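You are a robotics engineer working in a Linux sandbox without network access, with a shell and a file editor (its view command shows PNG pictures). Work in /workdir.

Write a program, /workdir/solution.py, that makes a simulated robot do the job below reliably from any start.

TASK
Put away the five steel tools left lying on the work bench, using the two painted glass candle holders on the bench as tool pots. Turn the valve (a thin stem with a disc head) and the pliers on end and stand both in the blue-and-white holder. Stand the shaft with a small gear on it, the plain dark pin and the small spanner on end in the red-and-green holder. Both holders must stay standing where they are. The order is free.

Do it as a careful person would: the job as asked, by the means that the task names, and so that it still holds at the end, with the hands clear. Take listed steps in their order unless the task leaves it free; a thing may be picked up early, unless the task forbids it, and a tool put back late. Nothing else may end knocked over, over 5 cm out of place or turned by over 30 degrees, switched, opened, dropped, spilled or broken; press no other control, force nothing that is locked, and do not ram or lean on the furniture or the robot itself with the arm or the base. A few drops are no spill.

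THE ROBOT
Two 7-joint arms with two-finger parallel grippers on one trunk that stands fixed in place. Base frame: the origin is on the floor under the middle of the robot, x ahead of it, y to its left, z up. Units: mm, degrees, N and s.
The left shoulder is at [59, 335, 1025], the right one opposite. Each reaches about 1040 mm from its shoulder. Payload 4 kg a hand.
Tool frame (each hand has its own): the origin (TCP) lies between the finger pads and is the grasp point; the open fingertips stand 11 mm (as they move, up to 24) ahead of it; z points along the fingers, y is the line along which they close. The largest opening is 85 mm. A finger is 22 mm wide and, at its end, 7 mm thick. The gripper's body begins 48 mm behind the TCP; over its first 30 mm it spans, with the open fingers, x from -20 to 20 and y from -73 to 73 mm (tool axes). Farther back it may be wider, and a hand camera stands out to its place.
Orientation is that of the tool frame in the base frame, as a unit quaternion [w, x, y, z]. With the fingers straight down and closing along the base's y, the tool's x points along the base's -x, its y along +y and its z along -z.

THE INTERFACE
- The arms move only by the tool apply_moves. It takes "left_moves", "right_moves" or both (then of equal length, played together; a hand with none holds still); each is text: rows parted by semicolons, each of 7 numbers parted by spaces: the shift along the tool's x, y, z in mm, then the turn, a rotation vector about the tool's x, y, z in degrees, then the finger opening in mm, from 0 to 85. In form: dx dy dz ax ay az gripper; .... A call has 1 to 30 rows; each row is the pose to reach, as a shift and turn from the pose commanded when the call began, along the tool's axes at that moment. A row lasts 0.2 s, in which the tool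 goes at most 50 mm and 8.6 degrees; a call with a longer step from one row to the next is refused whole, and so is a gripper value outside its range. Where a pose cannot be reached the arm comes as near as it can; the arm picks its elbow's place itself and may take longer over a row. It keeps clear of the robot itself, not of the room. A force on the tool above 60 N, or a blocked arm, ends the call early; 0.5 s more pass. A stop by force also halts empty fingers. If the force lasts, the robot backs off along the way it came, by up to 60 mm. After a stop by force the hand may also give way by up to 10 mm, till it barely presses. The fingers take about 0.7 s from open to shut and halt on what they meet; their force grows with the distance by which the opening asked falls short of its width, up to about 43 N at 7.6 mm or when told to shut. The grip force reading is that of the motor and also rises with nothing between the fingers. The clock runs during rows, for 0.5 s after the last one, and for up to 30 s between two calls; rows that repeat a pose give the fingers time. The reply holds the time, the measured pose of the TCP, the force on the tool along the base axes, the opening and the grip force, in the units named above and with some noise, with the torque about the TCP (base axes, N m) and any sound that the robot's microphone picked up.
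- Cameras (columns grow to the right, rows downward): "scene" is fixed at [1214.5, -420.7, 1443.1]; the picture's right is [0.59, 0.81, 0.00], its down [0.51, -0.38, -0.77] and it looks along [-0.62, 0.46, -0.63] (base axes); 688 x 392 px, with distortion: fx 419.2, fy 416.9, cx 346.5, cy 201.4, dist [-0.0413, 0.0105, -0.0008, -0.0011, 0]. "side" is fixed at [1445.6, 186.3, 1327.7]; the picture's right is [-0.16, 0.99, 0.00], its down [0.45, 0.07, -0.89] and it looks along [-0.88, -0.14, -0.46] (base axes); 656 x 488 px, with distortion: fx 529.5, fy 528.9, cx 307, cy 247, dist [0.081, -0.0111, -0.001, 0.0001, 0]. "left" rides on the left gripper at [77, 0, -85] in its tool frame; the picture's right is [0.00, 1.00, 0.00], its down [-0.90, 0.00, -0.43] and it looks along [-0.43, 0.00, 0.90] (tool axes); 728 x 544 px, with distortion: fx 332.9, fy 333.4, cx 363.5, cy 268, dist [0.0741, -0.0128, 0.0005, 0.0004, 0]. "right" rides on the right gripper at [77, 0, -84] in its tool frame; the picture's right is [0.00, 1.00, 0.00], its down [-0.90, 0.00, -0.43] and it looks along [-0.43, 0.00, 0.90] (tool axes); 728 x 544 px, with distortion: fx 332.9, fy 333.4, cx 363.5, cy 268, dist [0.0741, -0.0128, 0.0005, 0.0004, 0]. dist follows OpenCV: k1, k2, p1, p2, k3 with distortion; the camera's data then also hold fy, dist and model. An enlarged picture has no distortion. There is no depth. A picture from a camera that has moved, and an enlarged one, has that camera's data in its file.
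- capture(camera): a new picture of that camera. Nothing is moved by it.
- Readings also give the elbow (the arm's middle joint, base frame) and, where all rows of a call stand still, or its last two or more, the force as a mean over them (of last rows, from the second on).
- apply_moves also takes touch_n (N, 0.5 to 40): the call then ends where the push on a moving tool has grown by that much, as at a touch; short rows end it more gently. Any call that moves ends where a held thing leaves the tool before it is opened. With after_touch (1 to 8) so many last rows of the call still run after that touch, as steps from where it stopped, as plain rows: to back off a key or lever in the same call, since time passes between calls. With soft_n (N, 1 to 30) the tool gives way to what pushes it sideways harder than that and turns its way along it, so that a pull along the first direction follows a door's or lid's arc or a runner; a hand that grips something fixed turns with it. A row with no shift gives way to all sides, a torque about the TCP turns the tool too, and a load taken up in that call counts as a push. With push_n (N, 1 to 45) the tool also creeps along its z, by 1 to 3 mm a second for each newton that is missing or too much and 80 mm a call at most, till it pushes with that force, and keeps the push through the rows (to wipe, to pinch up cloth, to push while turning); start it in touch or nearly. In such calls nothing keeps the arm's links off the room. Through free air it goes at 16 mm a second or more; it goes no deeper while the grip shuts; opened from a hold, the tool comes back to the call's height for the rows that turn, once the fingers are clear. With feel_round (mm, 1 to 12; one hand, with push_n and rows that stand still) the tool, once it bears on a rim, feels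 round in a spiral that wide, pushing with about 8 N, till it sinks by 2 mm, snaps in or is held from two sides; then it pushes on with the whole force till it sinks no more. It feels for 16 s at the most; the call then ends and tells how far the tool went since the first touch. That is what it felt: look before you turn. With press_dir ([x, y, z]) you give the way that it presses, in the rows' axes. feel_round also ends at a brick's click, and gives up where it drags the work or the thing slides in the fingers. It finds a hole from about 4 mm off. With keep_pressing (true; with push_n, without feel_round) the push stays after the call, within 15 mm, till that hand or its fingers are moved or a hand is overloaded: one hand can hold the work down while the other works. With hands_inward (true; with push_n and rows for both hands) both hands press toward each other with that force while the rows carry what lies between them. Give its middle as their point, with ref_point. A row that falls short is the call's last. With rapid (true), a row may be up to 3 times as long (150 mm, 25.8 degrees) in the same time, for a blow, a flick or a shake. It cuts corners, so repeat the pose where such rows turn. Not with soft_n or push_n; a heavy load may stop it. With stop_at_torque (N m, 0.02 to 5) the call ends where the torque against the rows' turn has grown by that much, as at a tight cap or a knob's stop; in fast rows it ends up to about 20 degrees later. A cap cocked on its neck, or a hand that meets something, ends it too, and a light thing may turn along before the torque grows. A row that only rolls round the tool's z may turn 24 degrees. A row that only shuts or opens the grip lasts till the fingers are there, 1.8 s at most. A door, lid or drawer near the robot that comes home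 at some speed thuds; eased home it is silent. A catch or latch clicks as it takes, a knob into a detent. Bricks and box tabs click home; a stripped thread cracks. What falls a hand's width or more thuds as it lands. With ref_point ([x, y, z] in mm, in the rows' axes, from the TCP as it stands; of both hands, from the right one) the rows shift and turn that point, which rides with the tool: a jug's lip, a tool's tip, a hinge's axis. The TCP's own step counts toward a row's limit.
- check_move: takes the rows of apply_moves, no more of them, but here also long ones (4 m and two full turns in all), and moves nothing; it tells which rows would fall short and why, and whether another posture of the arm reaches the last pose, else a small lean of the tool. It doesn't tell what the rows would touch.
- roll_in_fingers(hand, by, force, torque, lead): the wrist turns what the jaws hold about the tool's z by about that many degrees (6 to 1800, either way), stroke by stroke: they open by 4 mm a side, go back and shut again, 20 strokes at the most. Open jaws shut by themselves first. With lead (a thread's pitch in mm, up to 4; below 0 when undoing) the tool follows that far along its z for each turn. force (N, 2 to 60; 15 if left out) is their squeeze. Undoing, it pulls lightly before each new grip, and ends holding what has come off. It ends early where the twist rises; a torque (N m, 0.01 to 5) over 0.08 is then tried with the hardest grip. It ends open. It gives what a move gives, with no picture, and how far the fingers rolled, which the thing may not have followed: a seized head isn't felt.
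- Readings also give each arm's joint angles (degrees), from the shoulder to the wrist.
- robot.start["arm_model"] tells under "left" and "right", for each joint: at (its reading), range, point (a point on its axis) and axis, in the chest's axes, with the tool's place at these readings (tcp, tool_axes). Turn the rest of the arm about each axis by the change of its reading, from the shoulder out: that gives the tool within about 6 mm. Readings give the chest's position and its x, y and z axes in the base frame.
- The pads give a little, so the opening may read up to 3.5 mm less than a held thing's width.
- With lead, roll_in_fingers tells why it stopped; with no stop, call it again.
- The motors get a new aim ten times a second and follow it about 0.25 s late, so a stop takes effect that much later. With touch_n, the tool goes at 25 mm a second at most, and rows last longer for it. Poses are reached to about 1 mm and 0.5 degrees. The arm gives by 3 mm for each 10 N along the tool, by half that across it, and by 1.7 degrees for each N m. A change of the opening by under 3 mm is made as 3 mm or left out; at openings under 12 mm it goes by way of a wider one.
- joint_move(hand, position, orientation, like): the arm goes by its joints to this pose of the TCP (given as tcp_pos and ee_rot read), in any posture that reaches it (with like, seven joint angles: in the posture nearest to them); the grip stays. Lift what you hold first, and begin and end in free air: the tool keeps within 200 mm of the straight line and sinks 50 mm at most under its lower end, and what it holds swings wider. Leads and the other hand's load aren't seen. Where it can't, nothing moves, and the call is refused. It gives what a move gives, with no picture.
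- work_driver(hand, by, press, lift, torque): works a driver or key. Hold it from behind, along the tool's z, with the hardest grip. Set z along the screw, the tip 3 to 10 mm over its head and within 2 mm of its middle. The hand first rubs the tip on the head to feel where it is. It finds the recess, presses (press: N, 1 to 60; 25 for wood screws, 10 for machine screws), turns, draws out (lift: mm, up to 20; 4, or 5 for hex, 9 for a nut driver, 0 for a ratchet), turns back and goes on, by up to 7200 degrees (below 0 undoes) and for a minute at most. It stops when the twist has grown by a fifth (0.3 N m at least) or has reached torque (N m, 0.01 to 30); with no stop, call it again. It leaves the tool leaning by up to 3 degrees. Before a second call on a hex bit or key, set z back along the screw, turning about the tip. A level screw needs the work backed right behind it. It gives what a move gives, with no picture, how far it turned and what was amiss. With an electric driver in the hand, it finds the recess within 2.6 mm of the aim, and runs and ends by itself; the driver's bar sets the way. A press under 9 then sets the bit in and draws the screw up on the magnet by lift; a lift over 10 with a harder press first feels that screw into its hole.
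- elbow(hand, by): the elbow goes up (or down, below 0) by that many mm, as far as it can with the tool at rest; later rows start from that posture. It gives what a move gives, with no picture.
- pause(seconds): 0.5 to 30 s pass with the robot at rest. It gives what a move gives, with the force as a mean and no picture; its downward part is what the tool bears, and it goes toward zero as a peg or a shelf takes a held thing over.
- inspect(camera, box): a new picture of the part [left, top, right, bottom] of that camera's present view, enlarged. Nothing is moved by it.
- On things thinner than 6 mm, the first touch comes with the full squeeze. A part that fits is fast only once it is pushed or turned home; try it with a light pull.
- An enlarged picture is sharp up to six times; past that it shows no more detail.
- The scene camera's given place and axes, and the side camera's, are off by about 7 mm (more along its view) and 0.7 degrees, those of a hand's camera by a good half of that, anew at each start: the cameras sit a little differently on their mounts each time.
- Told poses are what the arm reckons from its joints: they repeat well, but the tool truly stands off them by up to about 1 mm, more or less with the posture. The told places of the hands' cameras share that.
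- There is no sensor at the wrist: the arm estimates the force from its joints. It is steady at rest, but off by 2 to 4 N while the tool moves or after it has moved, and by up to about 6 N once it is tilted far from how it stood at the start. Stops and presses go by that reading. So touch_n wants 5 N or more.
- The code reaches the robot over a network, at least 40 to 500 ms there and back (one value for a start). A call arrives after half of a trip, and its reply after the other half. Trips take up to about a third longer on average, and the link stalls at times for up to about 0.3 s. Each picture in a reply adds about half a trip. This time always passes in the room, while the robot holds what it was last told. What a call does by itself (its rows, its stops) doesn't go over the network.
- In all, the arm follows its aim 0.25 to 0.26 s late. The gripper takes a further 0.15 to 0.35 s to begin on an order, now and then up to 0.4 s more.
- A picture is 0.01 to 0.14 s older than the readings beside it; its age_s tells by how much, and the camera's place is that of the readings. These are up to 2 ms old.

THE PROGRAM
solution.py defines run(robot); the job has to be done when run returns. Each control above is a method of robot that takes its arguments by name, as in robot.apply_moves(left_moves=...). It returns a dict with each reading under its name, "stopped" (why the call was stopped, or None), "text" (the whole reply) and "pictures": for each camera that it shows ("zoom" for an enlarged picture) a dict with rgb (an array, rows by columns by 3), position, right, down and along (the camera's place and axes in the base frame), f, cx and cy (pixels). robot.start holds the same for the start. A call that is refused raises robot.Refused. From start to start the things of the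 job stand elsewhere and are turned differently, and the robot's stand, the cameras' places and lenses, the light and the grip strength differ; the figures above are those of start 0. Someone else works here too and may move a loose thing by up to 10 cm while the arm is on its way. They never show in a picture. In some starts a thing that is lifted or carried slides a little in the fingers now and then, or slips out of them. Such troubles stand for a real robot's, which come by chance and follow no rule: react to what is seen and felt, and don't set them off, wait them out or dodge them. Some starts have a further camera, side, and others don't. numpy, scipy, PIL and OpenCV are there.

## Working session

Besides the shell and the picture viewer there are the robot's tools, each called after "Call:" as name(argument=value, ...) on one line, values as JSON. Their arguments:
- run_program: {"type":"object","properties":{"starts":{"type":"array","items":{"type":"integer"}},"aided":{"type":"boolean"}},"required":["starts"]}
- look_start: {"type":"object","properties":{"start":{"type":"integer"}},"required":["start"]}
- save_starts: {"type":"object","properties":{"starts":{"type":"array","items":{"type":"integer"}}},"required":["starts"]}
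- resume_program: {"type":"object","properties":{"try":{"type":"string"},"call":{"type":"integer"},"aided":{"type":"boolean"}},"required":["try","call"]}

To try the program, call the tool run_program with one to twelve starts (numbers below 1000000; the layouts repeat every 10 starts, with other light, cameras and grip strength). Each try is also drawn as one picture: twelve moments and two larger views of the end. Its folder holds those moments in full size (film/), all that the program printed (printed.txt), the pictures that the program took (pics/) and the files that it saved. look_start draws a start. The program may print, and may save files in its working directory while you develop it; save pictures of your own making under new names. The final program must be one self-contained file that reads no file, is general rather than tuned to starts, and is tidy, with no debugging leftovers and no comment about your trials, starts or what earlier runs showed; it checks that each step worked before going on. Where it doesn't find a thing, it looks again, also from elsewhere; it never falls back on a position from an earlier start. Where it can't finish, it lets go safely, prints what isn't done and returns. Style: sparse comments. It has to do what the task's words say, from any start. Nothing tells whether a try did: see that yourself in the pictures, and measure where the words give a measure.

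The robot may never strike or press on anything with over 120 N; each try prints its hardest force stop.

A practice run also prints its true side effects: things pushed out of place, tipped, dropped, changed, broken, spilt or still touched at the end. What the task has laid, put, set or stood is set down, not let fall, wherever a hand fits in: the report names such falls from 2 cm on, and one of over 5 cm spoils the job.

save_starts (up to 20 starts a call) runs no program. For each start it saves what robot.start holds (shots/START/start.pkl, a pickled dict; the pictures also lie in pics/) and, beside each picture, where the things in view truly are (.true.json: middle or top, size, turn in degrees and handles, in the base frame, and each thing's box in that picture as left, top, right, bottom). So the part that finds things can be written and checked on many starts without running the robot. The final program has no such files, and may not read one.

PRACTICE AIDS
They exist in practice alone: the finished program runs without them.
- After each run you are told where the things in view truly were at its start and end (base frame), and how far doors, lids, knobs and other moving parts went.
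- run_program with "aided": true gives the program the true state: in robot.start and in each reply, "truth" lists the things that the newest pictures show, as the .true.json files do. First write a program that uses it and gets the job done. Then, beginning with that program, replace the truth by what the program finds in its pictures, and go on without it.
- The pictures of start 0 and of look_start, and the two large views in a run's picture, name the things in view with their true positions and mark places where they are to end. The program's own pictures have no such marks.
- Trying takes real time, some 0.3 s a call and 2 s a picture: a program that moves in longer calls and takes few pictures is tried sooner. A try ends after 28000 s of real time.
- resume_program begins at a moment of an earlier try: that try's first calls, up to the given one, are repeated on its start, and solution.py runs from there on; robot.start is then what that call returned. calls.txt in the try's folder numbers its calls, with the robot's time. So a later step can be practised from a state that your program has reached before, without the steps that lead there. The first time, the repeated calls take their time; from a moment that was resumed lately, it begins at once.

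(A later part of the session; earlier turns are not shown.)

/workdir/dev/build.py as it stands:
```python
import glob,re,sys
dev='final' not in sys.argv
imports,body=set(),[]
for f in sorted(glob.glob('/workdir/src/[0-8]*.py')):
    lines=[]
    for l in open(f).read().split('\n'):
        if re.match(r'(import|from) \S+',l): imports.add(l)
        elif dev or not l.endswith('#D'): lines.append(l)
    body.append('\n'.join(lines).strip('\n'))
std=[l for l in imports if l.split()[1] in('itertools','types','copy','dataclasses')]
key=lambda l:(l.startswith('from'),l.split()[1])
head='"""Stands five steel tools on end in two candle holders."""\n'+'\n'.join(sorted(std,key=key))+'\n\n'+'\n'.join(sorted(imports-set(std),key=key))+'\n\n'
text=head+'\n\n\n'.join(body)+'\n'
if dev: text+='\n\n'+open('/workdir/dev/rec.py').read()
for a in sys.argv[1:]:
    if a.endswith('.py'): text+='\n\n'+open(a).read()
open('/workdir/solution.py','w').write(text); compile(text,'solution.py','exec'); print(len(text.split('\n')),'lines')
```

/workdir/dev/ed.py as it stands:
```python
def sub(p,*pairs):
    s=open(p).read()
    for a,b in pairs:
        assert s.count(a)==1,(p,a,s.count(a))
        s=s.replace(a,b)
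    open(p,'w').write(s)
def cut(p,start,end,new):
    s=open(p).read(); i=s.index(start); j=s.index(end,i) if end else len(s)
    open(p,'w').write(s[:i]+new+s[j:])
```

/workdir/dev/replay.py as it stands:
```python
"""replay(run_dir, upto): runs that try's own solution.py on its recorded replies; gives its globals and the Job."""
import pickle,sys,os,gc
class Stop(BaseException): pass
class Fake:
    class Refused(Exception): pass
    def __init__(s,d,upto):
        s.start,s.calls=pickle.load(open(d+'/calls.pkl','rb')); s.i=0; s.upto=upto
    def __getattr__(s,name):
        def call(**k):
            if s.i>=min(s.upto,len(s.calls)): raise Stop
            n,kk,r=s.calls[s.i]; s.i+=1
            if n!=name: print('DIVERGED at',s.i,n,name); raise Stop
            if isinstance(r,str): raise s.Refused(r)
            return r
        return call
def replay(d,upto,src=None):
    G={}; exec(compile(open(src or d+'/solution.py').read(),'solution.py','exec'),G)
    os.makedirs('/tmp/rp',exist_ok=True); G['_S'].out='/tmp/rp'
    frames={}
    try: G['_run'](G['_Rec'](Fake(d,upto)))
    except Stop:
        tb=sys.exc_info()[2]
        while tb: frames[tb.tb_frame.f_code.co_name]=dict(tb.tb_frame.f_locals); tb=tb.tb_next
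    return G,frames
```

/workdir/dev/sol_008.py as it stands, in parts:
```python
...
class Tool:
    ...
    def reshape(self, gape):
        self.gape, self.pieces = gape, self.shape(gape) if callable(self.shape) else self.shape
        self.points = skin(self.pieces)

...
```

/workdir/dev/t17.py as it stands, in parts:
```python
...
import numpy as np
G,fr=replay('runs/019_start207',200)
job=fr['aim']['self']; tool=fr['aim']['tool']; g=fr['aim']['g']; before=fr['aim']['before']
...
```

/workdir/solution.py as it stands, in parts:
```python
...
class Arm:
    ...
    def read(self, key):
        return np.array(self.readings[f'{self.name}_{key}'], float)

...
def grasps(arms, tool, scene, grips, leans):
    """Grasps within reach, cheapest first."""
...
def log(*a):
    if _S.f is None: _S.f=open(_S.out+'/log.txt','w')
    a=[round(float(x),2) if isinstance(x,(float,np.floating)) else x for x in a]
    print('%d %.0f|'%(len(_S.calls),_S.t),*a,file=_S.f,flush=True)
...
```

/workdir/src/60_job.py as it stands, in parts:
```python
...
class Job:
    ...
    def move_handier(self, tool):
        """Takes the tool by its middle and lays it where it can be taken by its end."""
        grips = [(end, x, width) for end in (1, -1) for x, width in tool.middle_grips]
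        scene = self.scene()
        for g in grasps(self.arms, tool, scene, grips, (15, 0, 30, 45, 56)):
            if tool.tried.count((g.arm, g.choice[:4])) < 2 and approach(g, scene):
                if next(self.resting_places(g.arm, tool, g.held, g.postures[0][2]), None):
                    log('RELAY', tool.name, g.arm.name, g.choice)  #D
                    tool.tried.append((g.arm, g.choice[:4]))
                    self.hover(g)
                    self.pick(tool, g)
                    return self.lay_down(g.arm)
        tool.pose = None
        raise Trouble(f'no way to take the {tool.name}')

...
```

```bash
cd /workdir && python3 - <<'E'
exec(open('dev/ed.py').read())
sub('src/60_job.py',('''        """Takes the tool by its middle and lays it where it can be taken by its end."""
        grips = [(end, x, width) for end in (1, -1) for x, width in tool.middle_grips]
        scene = self.scene()
        for g in grasps(self.arms, tool, scene, grips, (15, 0, 30, 45, 56)):
''','''        """Takes the tool in any way and lays it where it can be taken for standing."""
        scene, leans = self.scene(), (15, 0, 30, 45, 56)
        for g in (g for grip in tool.spare_grips for g in grasps(self.arms, tool, scene, [(1, *grip), (-1, *grip)], leans)):
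'''))
E
grep -n "middle_grips" src/*.py dev/e7.py; python3 dev/build.py dev/e7.py && python3 - <<'E'
import sys; sys.path.insert(0,'/workdir/dev')
from replay import *
G,fr=replay('runs/020_start150',18,'solution.py'); print(list(fr)); print(open('/tmp/rp/log.txt').read()[-400:])
E
```

```text
1544 linesTraceback (most recent call last):
  File "<stdin>", line 3, in <module>
  File "/workdir/dev/replay.py", line 20, in replay
    try: G['_run'](G['_Rec'](Fake(d,upto)))
         ~~~~~~~~~^^^^^^^^^^^^^^^^^^^^^^^^^
  File "solution.py", line 1445, in run
    troubles[tool] = attempt(job.put_away, tool)
                     ~~~~~~~^^^^^^^^^^^^^^^^^^^^
  File "solution.py", line 1429, in attempt
    step(*arguments)
    ~~~~^^^^^^^^^^^^
  File "solution.py", line 1540, in put_away
    try: log('ODD'); self.move_handier(tool)
                     ~~~~~~~~~~~~~~~~~^^^^^^
  File "solution.py", line 1376, in move_handier
    if next(self.resting_places(g.arm, tool, g.held, g.postures[0][2]), None):
       ~~~~^^^^^^^^^^^^^^^^^^^^^^^^^^^^^^^^^^^^^^^^^^^^^^^^^^^^^^^^^^^^^^^^^^
  File "solution.py", line 1529, in odd_places
    if arm.chain.stretch(P)>REACH or scene.room(pts,0).min()<7 or scene.map.at(scene.map.bare,pts).min()<3 or scene.map.at(scene.map.top,T[:3,3])<35: continue
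                                                                                                              ~~~~~~~~~~~~^^^^^^^^^^^^^^^^^^^^^^^
  File "solution.py", line 652, in at
    return lookup(image, (points[..., :2] - self.points[0, 0, :2])[..., ::-1] / self.STEP)
  File "solution.py", line 386, in lookup
    return out.reshape(-1, *image.shape[2:])[:len(flat)].reshape(*px.shape[:-1], *image.shape[2:])
           ~~~~~~~~~~~~~~~~~~~~~~~~~~~~~~~~~~~~~~~~~~~~~~~~~~~~~^^^^^^^^^^^^^^^^^^^^^^^^^^^^^^^^^^
TypeError: reshape() takes exactly 1 argument (0 given)
```

```bash
cd /workdir && python3 - <<'E'
exec(open('dev/ed.py').read())
sub('src/30_view.py',(".reshape(*px.shape[:-1], *image.shape[2:])",".reshape(px.shape[:-1] + image.shape[2:])"))
E
python3 dev/build.py dev/e7.py && python3 - <<'E'
import sys; sys.path.insert(0,'/workdir/dev')
from replay import *
G,fr=replay('runs/020_start150',18,'solution.py'); print(list(fr)); print(open('/tmp/rp/log.txt').read()[-300:])
E
python3 dev/build.py; cp solution.py /tmp/s.py; python3 dev/build.py dev/e7.py; python3 - <<'E'
import sys; sys.path.insert(0,'/workdir/dev')
from replay import *
G,fr=replay('runs/019_start207',205,'/tmp/s.py'); print(list(fr)); print(open('/tmp/rp/log.txt').read()[-900:])
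E
```

```text
1544 lines
['replay', 'run', 'attempt', 'put_away', 'move_handier', 'hover', 'travel', 'swing', 'call']
37| spot valve 0.67 [821.1 153.2 813.6] 91.6 err[-0.9  0.2  3.6] tilt 82/8
18 37| spot gear shaft 0.59 [712.1 299.4 814.9] -0.5 err[-1.9 -0.6  2.9] tilt 90/0
18 37| ODD
18 37| RELAY spanner right (1, -4, 10, 15, 1, 0, 0)
18 37| travel right 2 [ -4.  48. -36.  67.  36.  61. -34.] [ 706. -199.  923.]

1518 lines
1544 lines
DIVERGED at 204 capture apply_moves
['replay', 'run', 'attempt', 'put_away', 'free_hands', 'clear', 'fingers', 'rows', 'call']
measured one
185 350| SOUND heard: thud, thud
185 350| SLIP 0.0 [ 667.4   54.6 1047.3] stopped (left hand): the held thing left the tool; the commanded pose is now the measured one
185 350| TROUBLE the pair of pliers slipped 
189 353| spot pair of pliers 0.63 [749.8  62.6 804.2] -111.7 err[-2.2  2.6  0.2] tilt 89/0
189 353| RELAY pair of pliers right (-1, -43, 19.4, 45, 1, 0, 0)
189 353| travel left 2 [-51.  -3. -34. 106. -10.  53.  21.] [ 466.  400. 1090.]
191 361| travel right 4 [  4.  61. -34.  56. -10.  38.  60.] [751.  65. 907.]
196 371| spot pair of pliers 0.85 [745.9  60.6 804.2] -111.6 err[-6.1  0.6  0.2] tilt 89/0
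199 382| touch 800.67 stopped in row 22 (right hand): the force on the tool changed by as much as was asked; the commanded pose now lies on the row's line, as far along as the tool got [ 0.7 -2.   1.6]
201 383| UNSEEN
202 386| TROUBLE the right hand fell short (None) 
```

Call:
run_program(starts=[150,151,152,153,154,155,156,157], aided=true)

```text
start 150: the program ran to its end; ended at 654 s after 340 calls; force stops 0; side effects: none; picture: runs/021_start150/film.png
truly, at the start (base frame, mm): engine valve middle [822.0, 153.0, 810.0], turned 32.0 degrees; candle holder top [706.0, 33.0, 806.0], turned 123.0 degrees; pinion shaft middle [714.0, 300.0, 812.0], turned -90.0 degrees; candle holder top [834.0, -175.0, 806.0], turned -142.0 degrees; steel drift pin middle [783.0, -300.0, 805.0], turned -90.0 degrees; old spanner middle [721.0, -200.0, 802.0], turned -90.0 degrees; pair of pliers middle [752.0, 423.0, 804.0], turned -90.0 degrees; painted candle holder middle [706.0, 33.0, 837.0], turned -175.0 degrees; pliers handle middle [738.0, 415.0, 805.0], turned to -0.0 degrees (shut 0.0, open 28.0)
truly, at the end (base frame, mm): engine valve middle [700.0, 34.0, 860.0], turned 165.0 degrees; candle holder top [708.0, 33.0, 806.0], turned 119.0 degrees; pinion shaft middle [813.0, -175.0, 862.0], turned 64.0 degrees; candle holder top [834.0, -175.0, 806.0], turned -142.0 degrees; steel drift pin middle [857.0, -184.0, 853.0], turned 79.0 degrees; old spanner middle [843.0, -149.0, 855.0], turned 156.0 degrees; pair of pliers middle [732.0, 20.0, 884.0], turned 75.0 degrees
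truly, parts that move: pliers handle turns from 0 (shut) to 28 (open) degrees: -0 at the start, -0 to 0.3 on the way, 0.1 at the end; brown fob key ring turns from -120 (shut) to 120 (open) degrees: -0.1 at the start, -0.1 to -0.1 on the way, -0.1 at the end; tag drawer slides from 0 (shut) to 320 (open) mm: 0 at the start, 0 to 0 on the way, 0 at the end; burnisher switch turns from 0 (shut) to 60 (open) degrees: 0 at the start, 0 to 0 on the way, 0 at the end; press lever turns from 0 (shut) to 63 (open) degrees: -0 at the start, -0 to -0 on the way, -0 at the end; burnishing wheel turns from 0 (shut) to 360 (open) degrees: -0 at the start, -0 to -0 on the way, -0 at the end; strap drawer slides from 0 (shut) to 320 (open) mm: 0 at the start, 0 to 0 on the way, 0 at the end; brown fob rivet slides from 0 (shut) to 3 (open) mm: 0 at the start, 0 to 0 on the way, 0 at the end

start 151: the program ran to its end; ended at 877 s after 372 calls; force stops 0; side effects: none; picture: runs/021_start151/film.png
truly, at the start (base frame, mm): engine valve middle [822.0, 103.0, 810.0], turned 32.0 degrees; candle holder top [773.0, -92.0, 806.0], turned -179.0 degrees; pinion shaft middle [714.0, 250.0, 812.0], turned -90.0 degrees; candle holder top [846.0, -234.0, 806.0], turned -128.0 degrees; steel drift pin middle [783.0, -350.0, 805.0], turned -90.0 degrees; old spanner middle [721.0, -250.0, 802.0], turned -90.0 degrees; pair of pliers middle [752.0, 373.0, 804.0], turned -90.0 degrees; painted candle holder middle [773.0, -92.0, 837.0], turned -117.0 degrees; painted candle holder middle [846.0, -234.0, 837.0], turned -58.0 degrees
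truly, at the end (base frame, mm): engine valve middle [767.0, -89.0, 860.0], turned -175.0 degrees; candle holder top [774.0, -91.0, 806.0], turned 178.0 degrees; pinion shaft middle [817.0, -239.0, 863.0], turned 31.0 degrees; candle holder top [838.0, -238.0, 806.0], turned -142.0 degrees; steel drift pin middle [838.0, -225.0, 845.0], turned -71.0 degrees; old spanner middle [851.0, -243.0, 849.0], turned 76.0 degrees; pair of pliers middle [798.0, -99.0, 884.0], turned 75.0 degrees
truly, parts that move: pliers handle turns from 0 (shut) to 28 (open) degrees: -0 at the start, -0 to 0.1 on the way, 0 at the end; tag drawer slides from 0 (shut) to 320 (open) mm: 0 at the start, 0 to 0 on the way, 0 at the end; press lever turns from 0 (shut) to 63 (open) degrees: -0 at the start, -0 to -0 on the way, -0 at the end; burnisher switch turns from 0 (shut) to 60 (open) degrees: 0 at the start, 0 to 0 on the way, 0 at the end; brown fob key ring turns from -120 (shut) to 120 (open) degrees: -0.1 at the start, -0.1 to -0.1 on the way, -0.1 at the end; strap drawer slides from 0 (shut) to 320 (open) mm: 0 at the start, 0 to 0 on the way, 0 at the end; tool drawer slides from 0 (shut) to 320 (open) mm: 0 at the start, 0 to 0 on the way, 0 at the end; teal fob key ring turns from -120 (shut) to 120 (open) degrees: -0.1 at the start, -0.1 to -0.1 on the way, -0.1 at the end

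start 152: the program ran to its end; ended at 525 s after 205 calls; force stops 0; side effects: drift pin is still touched; picture: runs/021_start152/film.png
truly, at the start (base frame, mm): engine valve middle [722.0, 104.0, 810.0], turned 32.0 degrees; candle holder top [633.0, -45.0, 806.0], turned -123.0 degrees; pinion shaft middle [614.0, 250.0, 812.0], turned -90.0 degrees; candle holder top [733.0, -266.0, 806.0], turned -125.0 degrees; steel drift pin middle [683.0, -350.0, 805.0], turned -90.0 degrees; old spanner middle [621.0, -250.0, 802.0], turned -90.0 degrees; pair of pliers middle [652.0, 373.0, 804.0], turned -90.0 degrees; painted candle holder middle [633.0, -45.0, 837.0], turned -60.0 degrees; pliers handle middle [638.0, 365.0, 805.0], turned to -0.0 degrees (shut 0.0, open 28.0); painted candle holder middle [733.0, -266.0, 837.0], turned -55.0 degrees
truly, at the end (base frame, mm): engine valve middle [569.0, 56.0, 810.0], turned -109.0 degrees; candle holder top [633.0, -45.0, 806.0], turned -123.0 degrees; pinion shaft middle [682.0, -183.0, 811.0], turned -104.0 degrees; candle holder top [733.0, -266.0, 806.0], turned -125.0 degrees; steel drift pin middle [511.0, -400.0, 1082.0], turned 90.0 degrees; old spanner middle [756.0, -283.0, 855.0], turned -125.0 degrees; pair of pliers middle [613.0, 98.0, 804.0], turned -130.0 degrees; painted candle holder middle [733.0, -266.0, 837.0], turned -55.0 degrees; pliers handle middle [597.0, 101.0, 805.0], turned to 0.0 degrees (shut 0.0, open 28.0)
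truly, parts that move: pliers handle turns from 0 (shut) to 28 (open) degrees: -0 at the start, -0 to -0 on the way, 0 at the end; press lever turns from 0 (shut) to 63 (open) degrees: -0 at the start, -0 to -0 on the way, -0 at the end; burnishing wheel turns from 0 (shut) to 360 (open) degrees: -0 at the start, -0 to -0 on the way, -0 at the end; burnisher switch turns from 0 (shut) to 60 (open) degrees: 0 at the start, 0 to 0 on the way, 0 at the end; press ram slides from 0 (shut) to 30 (open) mm: 0 at the start, 0 to 0 on the way, 0 at the end; brown fob key ring turns from -120 (shut) to 120 (open) degrees: -0.1 at the start, -0.1 to -0.1 on the way, -0.1 at the end; brown fob rivet slides from 0 (shut) to 3 (open) mm: 0 at the start, 0 to 0 on the way, 0 at the end; teal fob key ring turns from -120 (shut) to 120 (open) degrees: -0.1 at the start, -0.1 to -0.1 on the way, -0.1 at the end
The pin is not known to be in its holder: no place to lay down the pin.
The gear shaft is not known to be in its holder: no place to lay down the pin.
The valve is not known to be in its holder: no place to lay down the pin.
The pair of pliers is not known to be in its holder: no place to lay down the pin.

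start 153: the program ran to its end; ended at 810 s after 371 calls; force stops 0; side effects: none; picture: runs/021_start153/film.png
truly, at the start (base frame, mm): engine valve middle [772.0, 154.0, 810.0], turned 32.0 degrees; candle holder top [642.0, 28.0, 806.0], turned -87.0 degrees; pinion shaft middle [664.0, 300.0, 812.0], turned -90.0 degrees; candle holder top [794.0, -161.0, 806.0], turned 53.0 degrees; steel drift pin middle [733.0, -300.0, 805.0], turned -90.0 degrees; old spanner middle [671.0, -200.0, 802.0], turned -90.0 degrees; pair of pliers middle [702.0, 423.0, 804.0], turned -90.0 degrees; painted candle holder middle [642.0, 28.0, 837.0], turned -25.0 degrees; pliers handle middle [688.0, 415.0, 805.0], turned to -0.0 degrees (shut 0.0, open 28.0)
truly, at the end (base frame, mm): engine valve middle [634.0, 30.0, 860.0], turned -173.0 degrees; candle holder top [643.0, 29.0, 806.0], turned -88.0 degrees; pinion shaft middle [774.0, -163.0, 862.0], turned 147.0 degrees; candle holder top [794.0, -161.0, 806.0], turned 53.0 degrees; steel drift pin middle [818.0, -171.0, 853.0], turned 81.0 degrees; old spanner middle [807.0, -136.0, 855.0], turned 156.0 degrees; pair of pliers middle [670.0, 29.0, 884.0], turned -95.0 degrees
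truly, parts that move: pliers handle turns from 0 (shut) to 28 (open) degrees: -0 at the start, -0 to 15.6 on the way, 0.5 at the end; brown fob key ring turns from -120 (shut) to 120 (open) degrees: -0.1 at the start, -0.1 to -0.1 on the way, -0.1 at the end; brown fob rivet slides from 0 (shut) to 3 (open) mm: 0 at the start, 0 to 0 on the way, 0 at the end; burnisher switch turns from 0 (shut) to 60 (open) degrees: 0 at the start, 0 to 0 on the way, 0 at the end; press lever turns from 0 (shut) to 63 (open) degrees: -0 at the start, -0 to -0 on the way, -0 at the end; strap drawer slides from 0 (shut) to 320 (open) mm: 0 at the start, 0 to 0 on the way, 0 at the end; teal fob key ring turns from -120 (shut) to 120 (open) degrees: -0.1 at the start, -0.1 to -0.1 on the way, -0.1 at the end; burnishing wheel turns from 0 (shut) to 360 (open) degrees: -0 at the start, -0 to -0 on the way, -0 at the end

start 154: the program ran to its end; ended at 611 s after 311 calls; force stops 0; side effects: none; picture: runs/021_start154/film.png
truly, at the start (base frame, mm): engine valve middle [772.0, 104.0, 810.0], turned 32.0 degrees; candle holder top [634.0, -25.0, 806.0], turned 169.0 degrees; pinion shaft middle [664.0, 250.0, 812.0], turned -90.0 degrees; candle holder top [797.0, -91.0, 806.0], turned -87.0 degrees; steel drift pin middle [733.0, -350.0, 805.0], turned -90.0 degrees; old spanner middle [671.0, -250.0, 802.0], turned -90.0 degrees; pair of pliers middle [702.0, 373.0, 804.0], turned -90.0 degrees; painted candle holder middle [634.0, -25.0, 837.0], turned -129.0 degrees; pliers handle middle [688.0, 365.0, 805.0], turned to -0.0 degrees (shut 0.0, open 28.0)
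truly, at the end (base frame, mm): engine valve middle [628.0, -22.0, 860.0], turned 177.0 degrees; candle holder top [634.0, -25.0, 806.0], turned 169.0 degrees; pinion shaft middle [777.0, -92.0, 862.0], turned 50.0 degrees; candle holder top [797.0, -90.0, 806.0], turned -88.0 degrees; steel drift pin middle [812.0, -69.0, 853.0], turned -124.0 degrees; old spanner middle [798.0, -90.0, 844.0], turned -167.0 degrees; pair of pliers middle [659.0, -35.0, 884.0], turned 75.0 degrees
truly, parts that move: pliers handle turns from 0 (shut) to 28 (open) degrees: -0 at the start, -0 to 0.1 on the way, 0.1 at the end; tag drawer slides from 0 (shut) to 320 (open) mm: 0 at the start, 0 to 0 on the way, 0 at the end; brown fob key ring turns from -120 (shut) to 120 (open) degrees: -0.1 at the start, -0.1 to -0.1 on the way, -0.1 at the end; press lever turns from 0 (shut) to 63 (open) degrees: -0 at the start, -0 to -0 on the way, -0 at the end; burnishing wheel turns from 0 (shut) to 360 (open) degrees: -0 at the start, -0 to -0 on the way, -0 at the end; burnisher switch turns from 0 (shut) to 60 (open) degrees: 0 at the start, 0 to 0 on the way, 0 at the end; brown fob rivet slides from 0 (shut) to 3 (open) mm: 0 at the start, 0 to 0 on the way, 0 at the end; teal fob rivet slides from 0 (shut) to 3 (open) mm: 0 at the start, 0 to 0 on the way, 0 at the end

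start 155: the program ran to its end; ended at 642 s after 306 calls; force stops 0; side effects: none; picture: runs/021_start155/film.png
truly, at the start (base frame, mm): engine valve middle [772.0, 54.0, 810.0], turned 32.0 degrees; candle holder top [622.0, -62.0, 806.0], turned -175.0 degrees; pinion shaft middle [664.0, 200.0, 812.0], turned -90.0 degrees; candle holder top [764.0, -126.0, 806.0], turned 98.0 degrees; steel drift pin middle [733.0, -400.0, 805.0], turned -90.0 degrees; old spanner middle [671.0, -300.0, 802.0], turned -90.0 degrees; pair of pliers middle [702.0, 323.0, 804.0], turned -90.0 degrees; painted candle holder middle [622.0, -62.0, 837.0], turned -113.0 degrees; pliers handle middle [688.0, 315.0, 805.0], turned to -0.0 degrees (shut 0.0, open 28.0); painted candle holder middle [764.0, -126.0, 837.0], turned 167.0 degrees
truly, at the end (base frame, mm): engine valve middle [617.0, -60.0, 860.0], turned -171.0 degrees; candle holder top [623.0, -62.0, 806.0], turned -173.0 degrees; pinion shaft middle [743.0, -129.0, 862.0], turned -96.0 degrees; candle holder top [764.0, -126.0, 806.0], turned 98.0 degrees; steel drift pin middle [789.0, -132.0, 853.0], turned -16.0 degrees; old spanner middle [773.0, -100.0, 855.0], turned 157.0 degrees; pair of pliers middle [648.0, -72.0, 884.0], turned 75.0 degrees; pliers handle middle [650.0, -64.0, 898.0], turned to 0.1 degrees (shut 0.0, open 28.0)
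truly, parts that move: pliers handle turns from 0 (shut) to 28 (open) degrees: -0 at the start, -0 to 0.3 on the way, 0.1 at the end; tag drawer slides from 0 (shut) to 320 (open) mm: 0 at the start, 0 to 0 on the way, 0 at the end; press lever turns from 0 (shut) to 63 (open) degrees: -0 at the start, -0 to -0 on the way, -0 at the end; burnishing wheel turns from 0 (shut) to 360 (open) degrees: -0 at the start, -0 to -0 on the way, -0 at the end; brown fob key ring turns from -120 (shut) to 120 (open) degrees: -0.1 at the start, -0.1 to -0.1 on the way, -0.1 at the end; teal fob key ring turns from -120 (shut) to 120 (open) degrees: -0.1 at the start, -0.1 to -0.1 on the way, -0.1 at the end; strap drawer slides from 0 (shut) to 320 (open) mm: 0 at the start, 0 to 0 on the way, 0 at the end; brown fob rivet slides from 0 (shut) to 3 (open) mm: 0 at the start, 0 to 0 on the way, 0 at the end

start 156: the program ran to its end; ended at 706 s after 315 calls; force stops 0; side effects: none; picture: runs/021_start156/film.png
truly, at the start (base frame, mm): engine valve middle [772.0, 104.0, 810.0], turned 32.0 degrees; candle holder top [676.0, 6.0, 806.0], turned -136.0 degrees; pinion shaft middle [664.0, 250.0, 812.0], turned -90.0 degrees; candle holder top [770.0, -137.0, 806.0], turned 39.0 degrees; steel drift pin middle [733.0, -350.0, 805.0], turned -90.0 degrees; old spanner middle [671.0, -250.0, 802.0], turned -90.0 degrees; pair of pliers middle [702.0, 373.0, 804.0], turned -90.0 degrees; painted candle holder middle [676.0, 6.0, 837.0], turned -74.0 degrees; pliers handle middle [688.0, 365.0, 805.0], turned to -0.0 degrees (shut 0.0, open 28.0)
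truly, at the end (base frame, mm): engine valve middle [670.0, 7.0, 860.0], turned -172.0 degrees; candle holder top [677.0, 6.0, 806.0], turned -135.0 degrees; pinion shaft middle [750.0, -139.0, 862.0], turned 50.0 degrees; candle holder top [770.0, -137.0, 806.0], turned 39.0 degrees; steel drift pin middle [791.0, -152.0, 853.0], turned 84.0 degrees; old spanner middle [782.0, -112.0, 855.0], turned 154.0 degrees; pair of pliers middle [701.0, -4.0, 884.0], turned 75.0 degrees
truly, parts that move: pliers handle turns from 0 (shut) to 28 (open) degrees: -0 at the start, -0 to 0.1 on the way, 0.1 at the end; tag drawer slides from 0 (shut) to 320 (open) mm: 0 at the start, 0 to 0 on the way, 0 at the end; brown fob key ring turns from -120 (shut) to 120 (open) degrees: -0.1 at the start, -0.1 to -0.1 on the way, -0.1 at the end; press lever turns from 0 (shut) to 63 (open) degrees: -0 at the start, -0 to -0 on the way, -0 at the end; burnishing wheel turns from 0 (shut) to 360 (open) degrees: -0 at the start, -0 to -0 on the way, -0 at the end; burnisher switch turns from 0 (shut) to 60 (open) degrees: 0 at the start, 0 to 0 on the way, 0 at the end; teal fob key ring turns from -120 (shut) to 120 (open) degrees: -0.1 at the start, -0.1 to -0.1 on the way, -0.1 at the end; teal fob rivet slides from 0 (shut) to 3 (open) mm: 0 at the start, 0 to 0 on the way, 0 at the end

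start 157: the program ran to its end; ended at 653 s after 328 calls; force stops 0; side effects: none; picture: runs/021_start157/film.png
truly, at the start (base frame, mm): engine valve middle [722.0, 54.0, 810.0], turned 32.0 degrees; candle holder top [721.0, -152.0, 806.0], turned -88.0 degrees; pinion shaft middle [614.0, 200.0, 812.0], turned -90.0 degrees; candle holder top [750.0, -298.0, 806.0], turned 32.0 degrees; steel drift pin middle [683.0, -400.0, 805.0], turned -90.0 degrees; old spanner middle [621.0, -300.0, 802.0], turned -90.0 degrees; pair of pliers middle [652.0, 323.0, 804.0], turned -90.0 degrees; pliers handle middle [638.0, 315.0, 805.0], turned to -0.0 degrees (shut 0.0, open 28.0); painted candle holder middle [750.0, -298.0, 837.0], turned 102.0 degrees; painted candle holder middle [721.0, -152.0, 837.0], turned -26.0 degrees; care card middle [835.0, 78.0, 801.0], turned -90.0 degrees; brown fob key ring middle [850.0, -18.0, 803.0], turned to -0.1 degrees (shut -120.0, open 120.0)
truly, at the end (base frame, mm): engine valve middle [714.0, -150.0, 860.0], turned -172.0 degrees; candle holder top [721.0, -152.0, 806.0], turned -88.0 degrees; pinion shaft middle [730.0, -300.0, 862.0], turned 110.0 degrees; candle holder top [750.0, -298.0, 806.0], turned 33.0 degrees; steel drift pin middle [771.0, -312.0, 853.0], turned 69.0 degrees; old spanner middle [761.0, -273.0, 855.0], turned 155.0 degrees; pair of pliers middle [743.0, -162.0, 884.0], turned 75.0 degrees; painted candle holder middle [750.0, -298.0, 837.0], turned 102.0 degrees; pliers handle middle [745.0, -154.0, 898.0], turned to 0.3 degrees (shut 0.0, open 28.0); painted candle holder middle [721.0, -152.0, 837.0], turned -26.0 degrees
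truly, parts that move: pliers handle turns from 0 (shut) to 28 (open) degrees: -0 at the start, -0 to 0.4 on the way, 0.3 at the end; brown fob key ring turns from -120 (shut) to 120 (open) degrees: -0.1 at the start, -0.1 to -0.1 on the way, -0.1 at the end; tag drawer slides from 0 (shut) to 320 (open) mm: 0 at the start, 0 to 0 on the way, 0 at the end; press lever turns from 0 (shut) to 63 (open) degrees: -0 at the start, -0 to -0 on the way, -0 at the end; burnishing wheel turns from 0 (shut) to 360 (open) degrees: -0 at the start, -0 to -0 on the way, -0 at the end; press ram slides from 0 (shut) to 30 (open) mm: 0 at the start, 0 to 0 on the way, 0 at the end; brown fob rivet slides from 0 (shut) to 3 (open) mm: 0 at the start, 0 to 0 on the way, 0 at the end; teal fob key ring turns from -120 (shut) to 120 (open) degrees: -0.1 at the start, -0.1 to -0.1 on the way, -0.1 at the end
```

```bash
cd /workdir && ls && ls src dev runs | head -150 && wc -l src/* && python3 dev/sm.py 021
```

```text
dev
pics
runs
shots
solution.py
src
start0
tools_dump.py
v
dev:
base.py
base0.py
build.py
cam.py
dn.py
e1.py
e2.py
e3.py
e4.py
e5.py
e6.py
e7.py
ed.py
final_a.py
geo.py
kin.py
lg.sh
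lib.py
mont.py
old_60_job.py
pics.py
rec.py
replay.py
sim.py
sm.py
sol_008.py
sol_011.py
sol_014.py
sol_015.py
sol_017.py
t1.py
t10.py
t11.py
t12.py
t13.py
t14.py
t15.py
t16.py
t17.py
t18.py
t19.py
t2.py
t3.py
t4.py
t5.py
t6.py
t7.py
t8.py
t9.py
tr.py

runs:
002_start0
003_start3
004_start3
005_start0
005_start1
005_start14
005_start15
005_start16
005_start17
005_start18
005_start19
005_start2
005_start23
005_start32
005_start47
006_start0
006_start3
007_start0
007_start10
007_start3
007_start7
008_start0
008_start3
008_start4
008_start7
009_start7
010_start0
010_start1
010_start2
010_start5
010_start6
010_start8
011_start100
011_start101
011_start102
011_start103
011_start104
011_start107
011_start108
011_start109
012_start100
013_start100
014_start110
014_start111
014_start112
014_start113
014_start114
014_start115
014_start116
014_start117
014_start118
014_start119
015_start120
015_start121
015_start122
015_start123
015_start124
015_start125
015_start126
015_start127
015_start128
015_start129
015_start132
015_start137
016_start128
017_start127
017_start128
017_start129
017_start140
017_start141
017_start142
017_start143
017_start144
017_start145
017_start146
018_start200
018_start201
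018_start202
018_start203
018_start204
018_start205
018_start206
018_start207
018_start208
018_start209
019_start204
019_start205
019_start206
019_start207
020_start150
020_start151
020_start152
020_start153
020_start154
020_start155
020_start156
020_start157
  155 src/10_geo.py
  209 src/20_arm.py
  167 src/30_view.py
  239 src/40_find.py
  277 src/50_plan.py
  413 src/60_job.py
 1460 total
021_start150 
  18 RELAY [25 the fingers did not come down on the bench ] 
  27 spanner r q.94(1>1) q.94(1>0) f0.4 S.97 4 
  62 RELAY {79 170| laid [ 773.2 -270.5  804.8] -39 -0.03} 
  85 pin right q.98(1>0) q.97(1>1) f1.9 S.62 4/8 
  123 RELAY {142 289| laid [778.7 265.5 811.7] 14 -0.33} 
  148 shaft lef q.97(2>1) q.94(1>1) f1.7 S.95 4/8/8 
  183 RELAY {201 397| laid [698.1 178.9 810.4] 93 0.28} 
  207 valve lef q.94(2>2) q.99(1>1) f1.7 S.0 180 
  241 RELAY {259 500| laid [739.6 310.6 804.2] 73 0.43} 
  265 pliers le q.47(4>25) [284 the pair of pliers did not go into its holder ] {292 568| laid [725.  200.  804.2] 60 -7.2} 
  297 pliers ri q.57(4>4) q.87(4>4) f-0.4 S.46 180/4 | 340 654| END real 1071 cpu 56
021_start151 
  18 RELAY {34 104| laid [ 744.9 -199.3  801. ] 75 1.13} 
  40 spanner r q.97(3>2) q.76(3>4) f9.2 S.92 42 
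  74 RELAY {95 243| laid [ 677.2 -286.7  803.6] -176 0.84} 
  101 pin right q.0(1>1) q.98(0>0) f2.1 S.98 42/173 
  137 RELAY {157 391| laid [755.9  12.8 810.5] -20 0.64} 
  162 shaft rig q.99(0>1) q.95(1>2) f2.4 q.95(8>1) q.94(2>2) f2.1 S.95 31/142/4 
  221 RELAY {239 595| laid [703.3  70.4 809.2] 112 3.55} 
  245 valve lef q.94(3>1) q.97(1>1) f-0.2 S.0 180 
  279 RELAY SLIP[743.3 249  930.3] [294 the pair of pliers slipped ] 
  298 pliers le SLIP[733.1 250.6 870.2] [311 the pair of pliers slipped ] 
  316 pliers le SLIP[749.8 228.7 885.5] [329 the pair of pliers slipped ] 
  334 pliers le q.94(4>3) q.87(4>4) f-1.6 S.86 180/3 | 372 877| END real 1428 cpu 84
021_start152 
  18 RELAY {35 106| laid [ 615.1 -276.9  801.7] 148 0.41} 
  41 spanner l q.98(1>2) q.91(2>1) f0.1 S.94 174 
  82 RELAY {101 255| laid [ 686.3 -183.6  804.3] 90 0.91} 
  109 pin right q.63(1>36) [130 the pin did not go into its holder ] [133 no place to lay down the pin ] [133 no place to lay down the pin ] [133 no place to lay down the pin ] [133 no place to lay down the pin ] [133 no place to lay down the pin ] [133 no place to lay down the pin ] 
  133 RELAY {153 392| laid [ 683.7 -174.5  811.2] -11 1.51} [160 no place to lay down the pin ] [160 no place to lay down the pin ] [160 no place to lay down the pin ] [160 no place to lay down the pin ] [160 no place to lay down the pin ] [160 no place to lay down the pin ] [160 no place to lay down the pin ] 
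  160 RELAY {179 460| laid [568.9  56.2 809.9] -49 0.75} [187 no place to lay down the pin ] [187 no place to lay down the pin ] [187 no place to lay down the pin ] [187 no place to lay down the pin ] [187 no place to lay down the pin ] [187 no place to lay down the pin ] [187 no place to lay down the pin ] 
  187 RELAY {200 514| laid [610.6  95.3 803.7] -39 0.87} [205 no place to lay down the pin ] [205 no place to lay down the pin ] [205 no place to lay down the pin ] [205 no place to lay down the pin ] [205 no place to lay down the pin ] [205 no place to lay down the pin ] [205 no place to lay down the pin ] [205 no place to lay down the pin ] [205 no place to lay down the pin ] [205 no place to lay down the pin ] [205 no place to lay down the pin ] [205 no place to lay down the pin ] [205 no place to lay down the pin ] [205 no place to lay down the pin ] [205 no place to lay down the pin ] [205 no place to lay down the pin ] [205 no place to lay down the pin ] [205 no place to lay down the pin ] [205 no place to lay down the pin ] [205 no place to lay down the pin ] [205 no place to lay down the pin ] [205 no place to lay down the pin ] [205 no place to lay down the pin ] [205 no place to lay down the pin ] [205 no place to lay down the pin ] [205 no place to lay down the pin ] [205 no place to lay down the pin ] [205 no place to lay down the pin ] [205 no place to lay down the pin ] [205 no place to lay down the pin ] [205 no place to lay down the pin ] [205 no place to lay down the pin ] [205 no place to lay down the pin ] [205 no place to lay down the pin ] [205 no place to lay down the pin ] [205 no place to lay down the pin ] | 205 525| END real 859 cpu 52
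021_start153 
  18 RELAY [28 the fingers missed the spanner ] 
  33 spanner r q.93(1>0) q.95(1>0) f0.9 S.96 5 
  68 RELAY {86 194| laid [ 742.1 -274.9  804.7] -49 -0.16} 
  92 pin right q.97(2>0) q.99(0>1) f-0.7 S.66 5/9 
  130 RELAY {149 324| laid [789.4  14.7 811.6] 13 -0.86} 
  155 shaft lef q.96(2>0) q.94(1>1) f-0.8 S.94 5/9/6 
  190 RELAY {211 454| laid [794.6  32.2 810.3] -179 -0.98} 
  217 valve rig [231 the fingers did not come down on the bench ] 
  233 valve lef [247 the fingers did not come down on the bench ] 
  249 valve lef q.97(3>1) q.96(0>1) f0.3 S.99 180 
  284 RELAY SLIP[673.7 380.9 921.1] [299 the pair of pliers slipped ] 
  314 pliers le [328 the pair of pliers is not where it was ] 
  330 pliers le q.85(5>4) q.9(5>5) f-1.3 S.9 180/3 | 371 810| END real 1257 cpu 70
021_start154 
  18 RELAY {33 89| laid [ 723.4 -217.7  801.9] -76 0.69} 
  39 spanner r q.85(3>9) q.87(10>10) f-7.4 S.0 42 
  73 RELAY [81 the pin is not where it was ] 
  83 pin right q.95(2>1) q.97(1>0) f-0.4 S.0 42/8 
  117 RELAY {136 278| laid [716.4 164.2 811.4] 25 -1.41} 
  142 shaft lef q.95(0>1) q.95(1>1) f-0.8 S.94 42/8/9 
  177 RELAY {199 403| laid [605.6  85.3 810.1] -129 -0.83} 
  204 valve lef q.92(2>0) q.96(1>1) f0.9 S.0 180 
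  238 RELAY {258 520| laid [614.3 222.1 803.9] 106 -0.95} 
  263 pliers le q.22(5>6) q.88(4>4) q.83(4>4) f-0.3 S.92 180/5 | 311 611| END real 969 cpu 59
021_start155 
  18 RELAY {32 89| laid [ 672.3 -167.2  802.6] 12 -0.12} 
  38 spanner r q.93(2>2) q.95(2>1) f1.4 S.96 5 
  73 RELAY [81 the pin is not where it was ] 
  83 pin right q.99(1>1) q.0(1>1) f0.9 S.98 5/9 
  117 RELAY {140 302| laid [627.  165.  812.1] -172 0.88} 
  145 shaft rig q.99(3>0) q.98(0>0) f-1.1 S.95 5/9/172 
  185 RELAY {203 433| laid [729.7  31.2 810.8] 133 3.69} 
  208 valve lef q.95(0>1) q.96(1>1) f-0.2 S.99 180 
  242 RELAY {260 545| laid [682.2 209.3 804.6] 50 0.04} 
  265 pliers le q.89(5>4) q.83(4>4) f-0.9 S.86 180/3 | 306 642| END real 997 cpu 52
021_start156 
  18 RELAY {32 95| laid [ 642.3 -183.5  802. ] 2 0.51} 
  37 spanner r q.9(1>1) q.95(1>0) f0.9 S.99 6 
  72 RELAY {91 222| laid [ 719.4 -223.8  804.6] 110 0.21} 
  97 pin right q.99(1>1) q.0(0>1) f-0.4 S.77 6/9 
  131 RELAY {150 352| laid [653.  174.4 811.5] 36 -0.39} 
  155 shaft lef q.96(2>1) q.95(1>2) f0.7 S.94 6/9/8 
  190 RELAY {211 487| laid [717.7 111.3 810.2] 143 0.19} 
  216 valve lef q.96(2>2) q.97(2>3) f1.9 S.99 180 
  250 RELAY {268 606| laid [654.5 174.4 804. ] 42 -0.23} 
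  274 pliers le q.96(3>2) q.86(3>3) f-1.3 S.86 180/4 | 315 706| END real 1121 cpu 54
021_start157 
  18 RELAY {34 91| laid [ 625.7 -252.7  801.8] 5 0.65} 
  40 spanner r q.95(1>1) q.92(1>1) f0.3 S.94 6 
  78 RELAY {98 214| laid [ 673.2 -276.   804.4] 34 -0.14} 
  103 pin right q.99(1>1) q.98(1>1) f1.4 S.73 6/8 
  145 RELAY {168 352| laid [632.9 -27.9 811.3] -89 0.86} 
  173 shaft lef q.98(3>1) q.96(2>1) f0.6 S.95 6/8/8 
  207 RELAY {224 458| laid [677.6  50.7 810. ] 73 0.8} 
  230 valve lef q.98(1>1) q.95(1>1) f1.3 S.0 180 
  264 RELAY {283 569| laid [541.3 -35.4 803.8] -75 0.52} 
  288 pliers le q.94(4>4) q.91(3>3) f-1.0 S.89 180/0 | 328 653| END real 982 cpu 56
```

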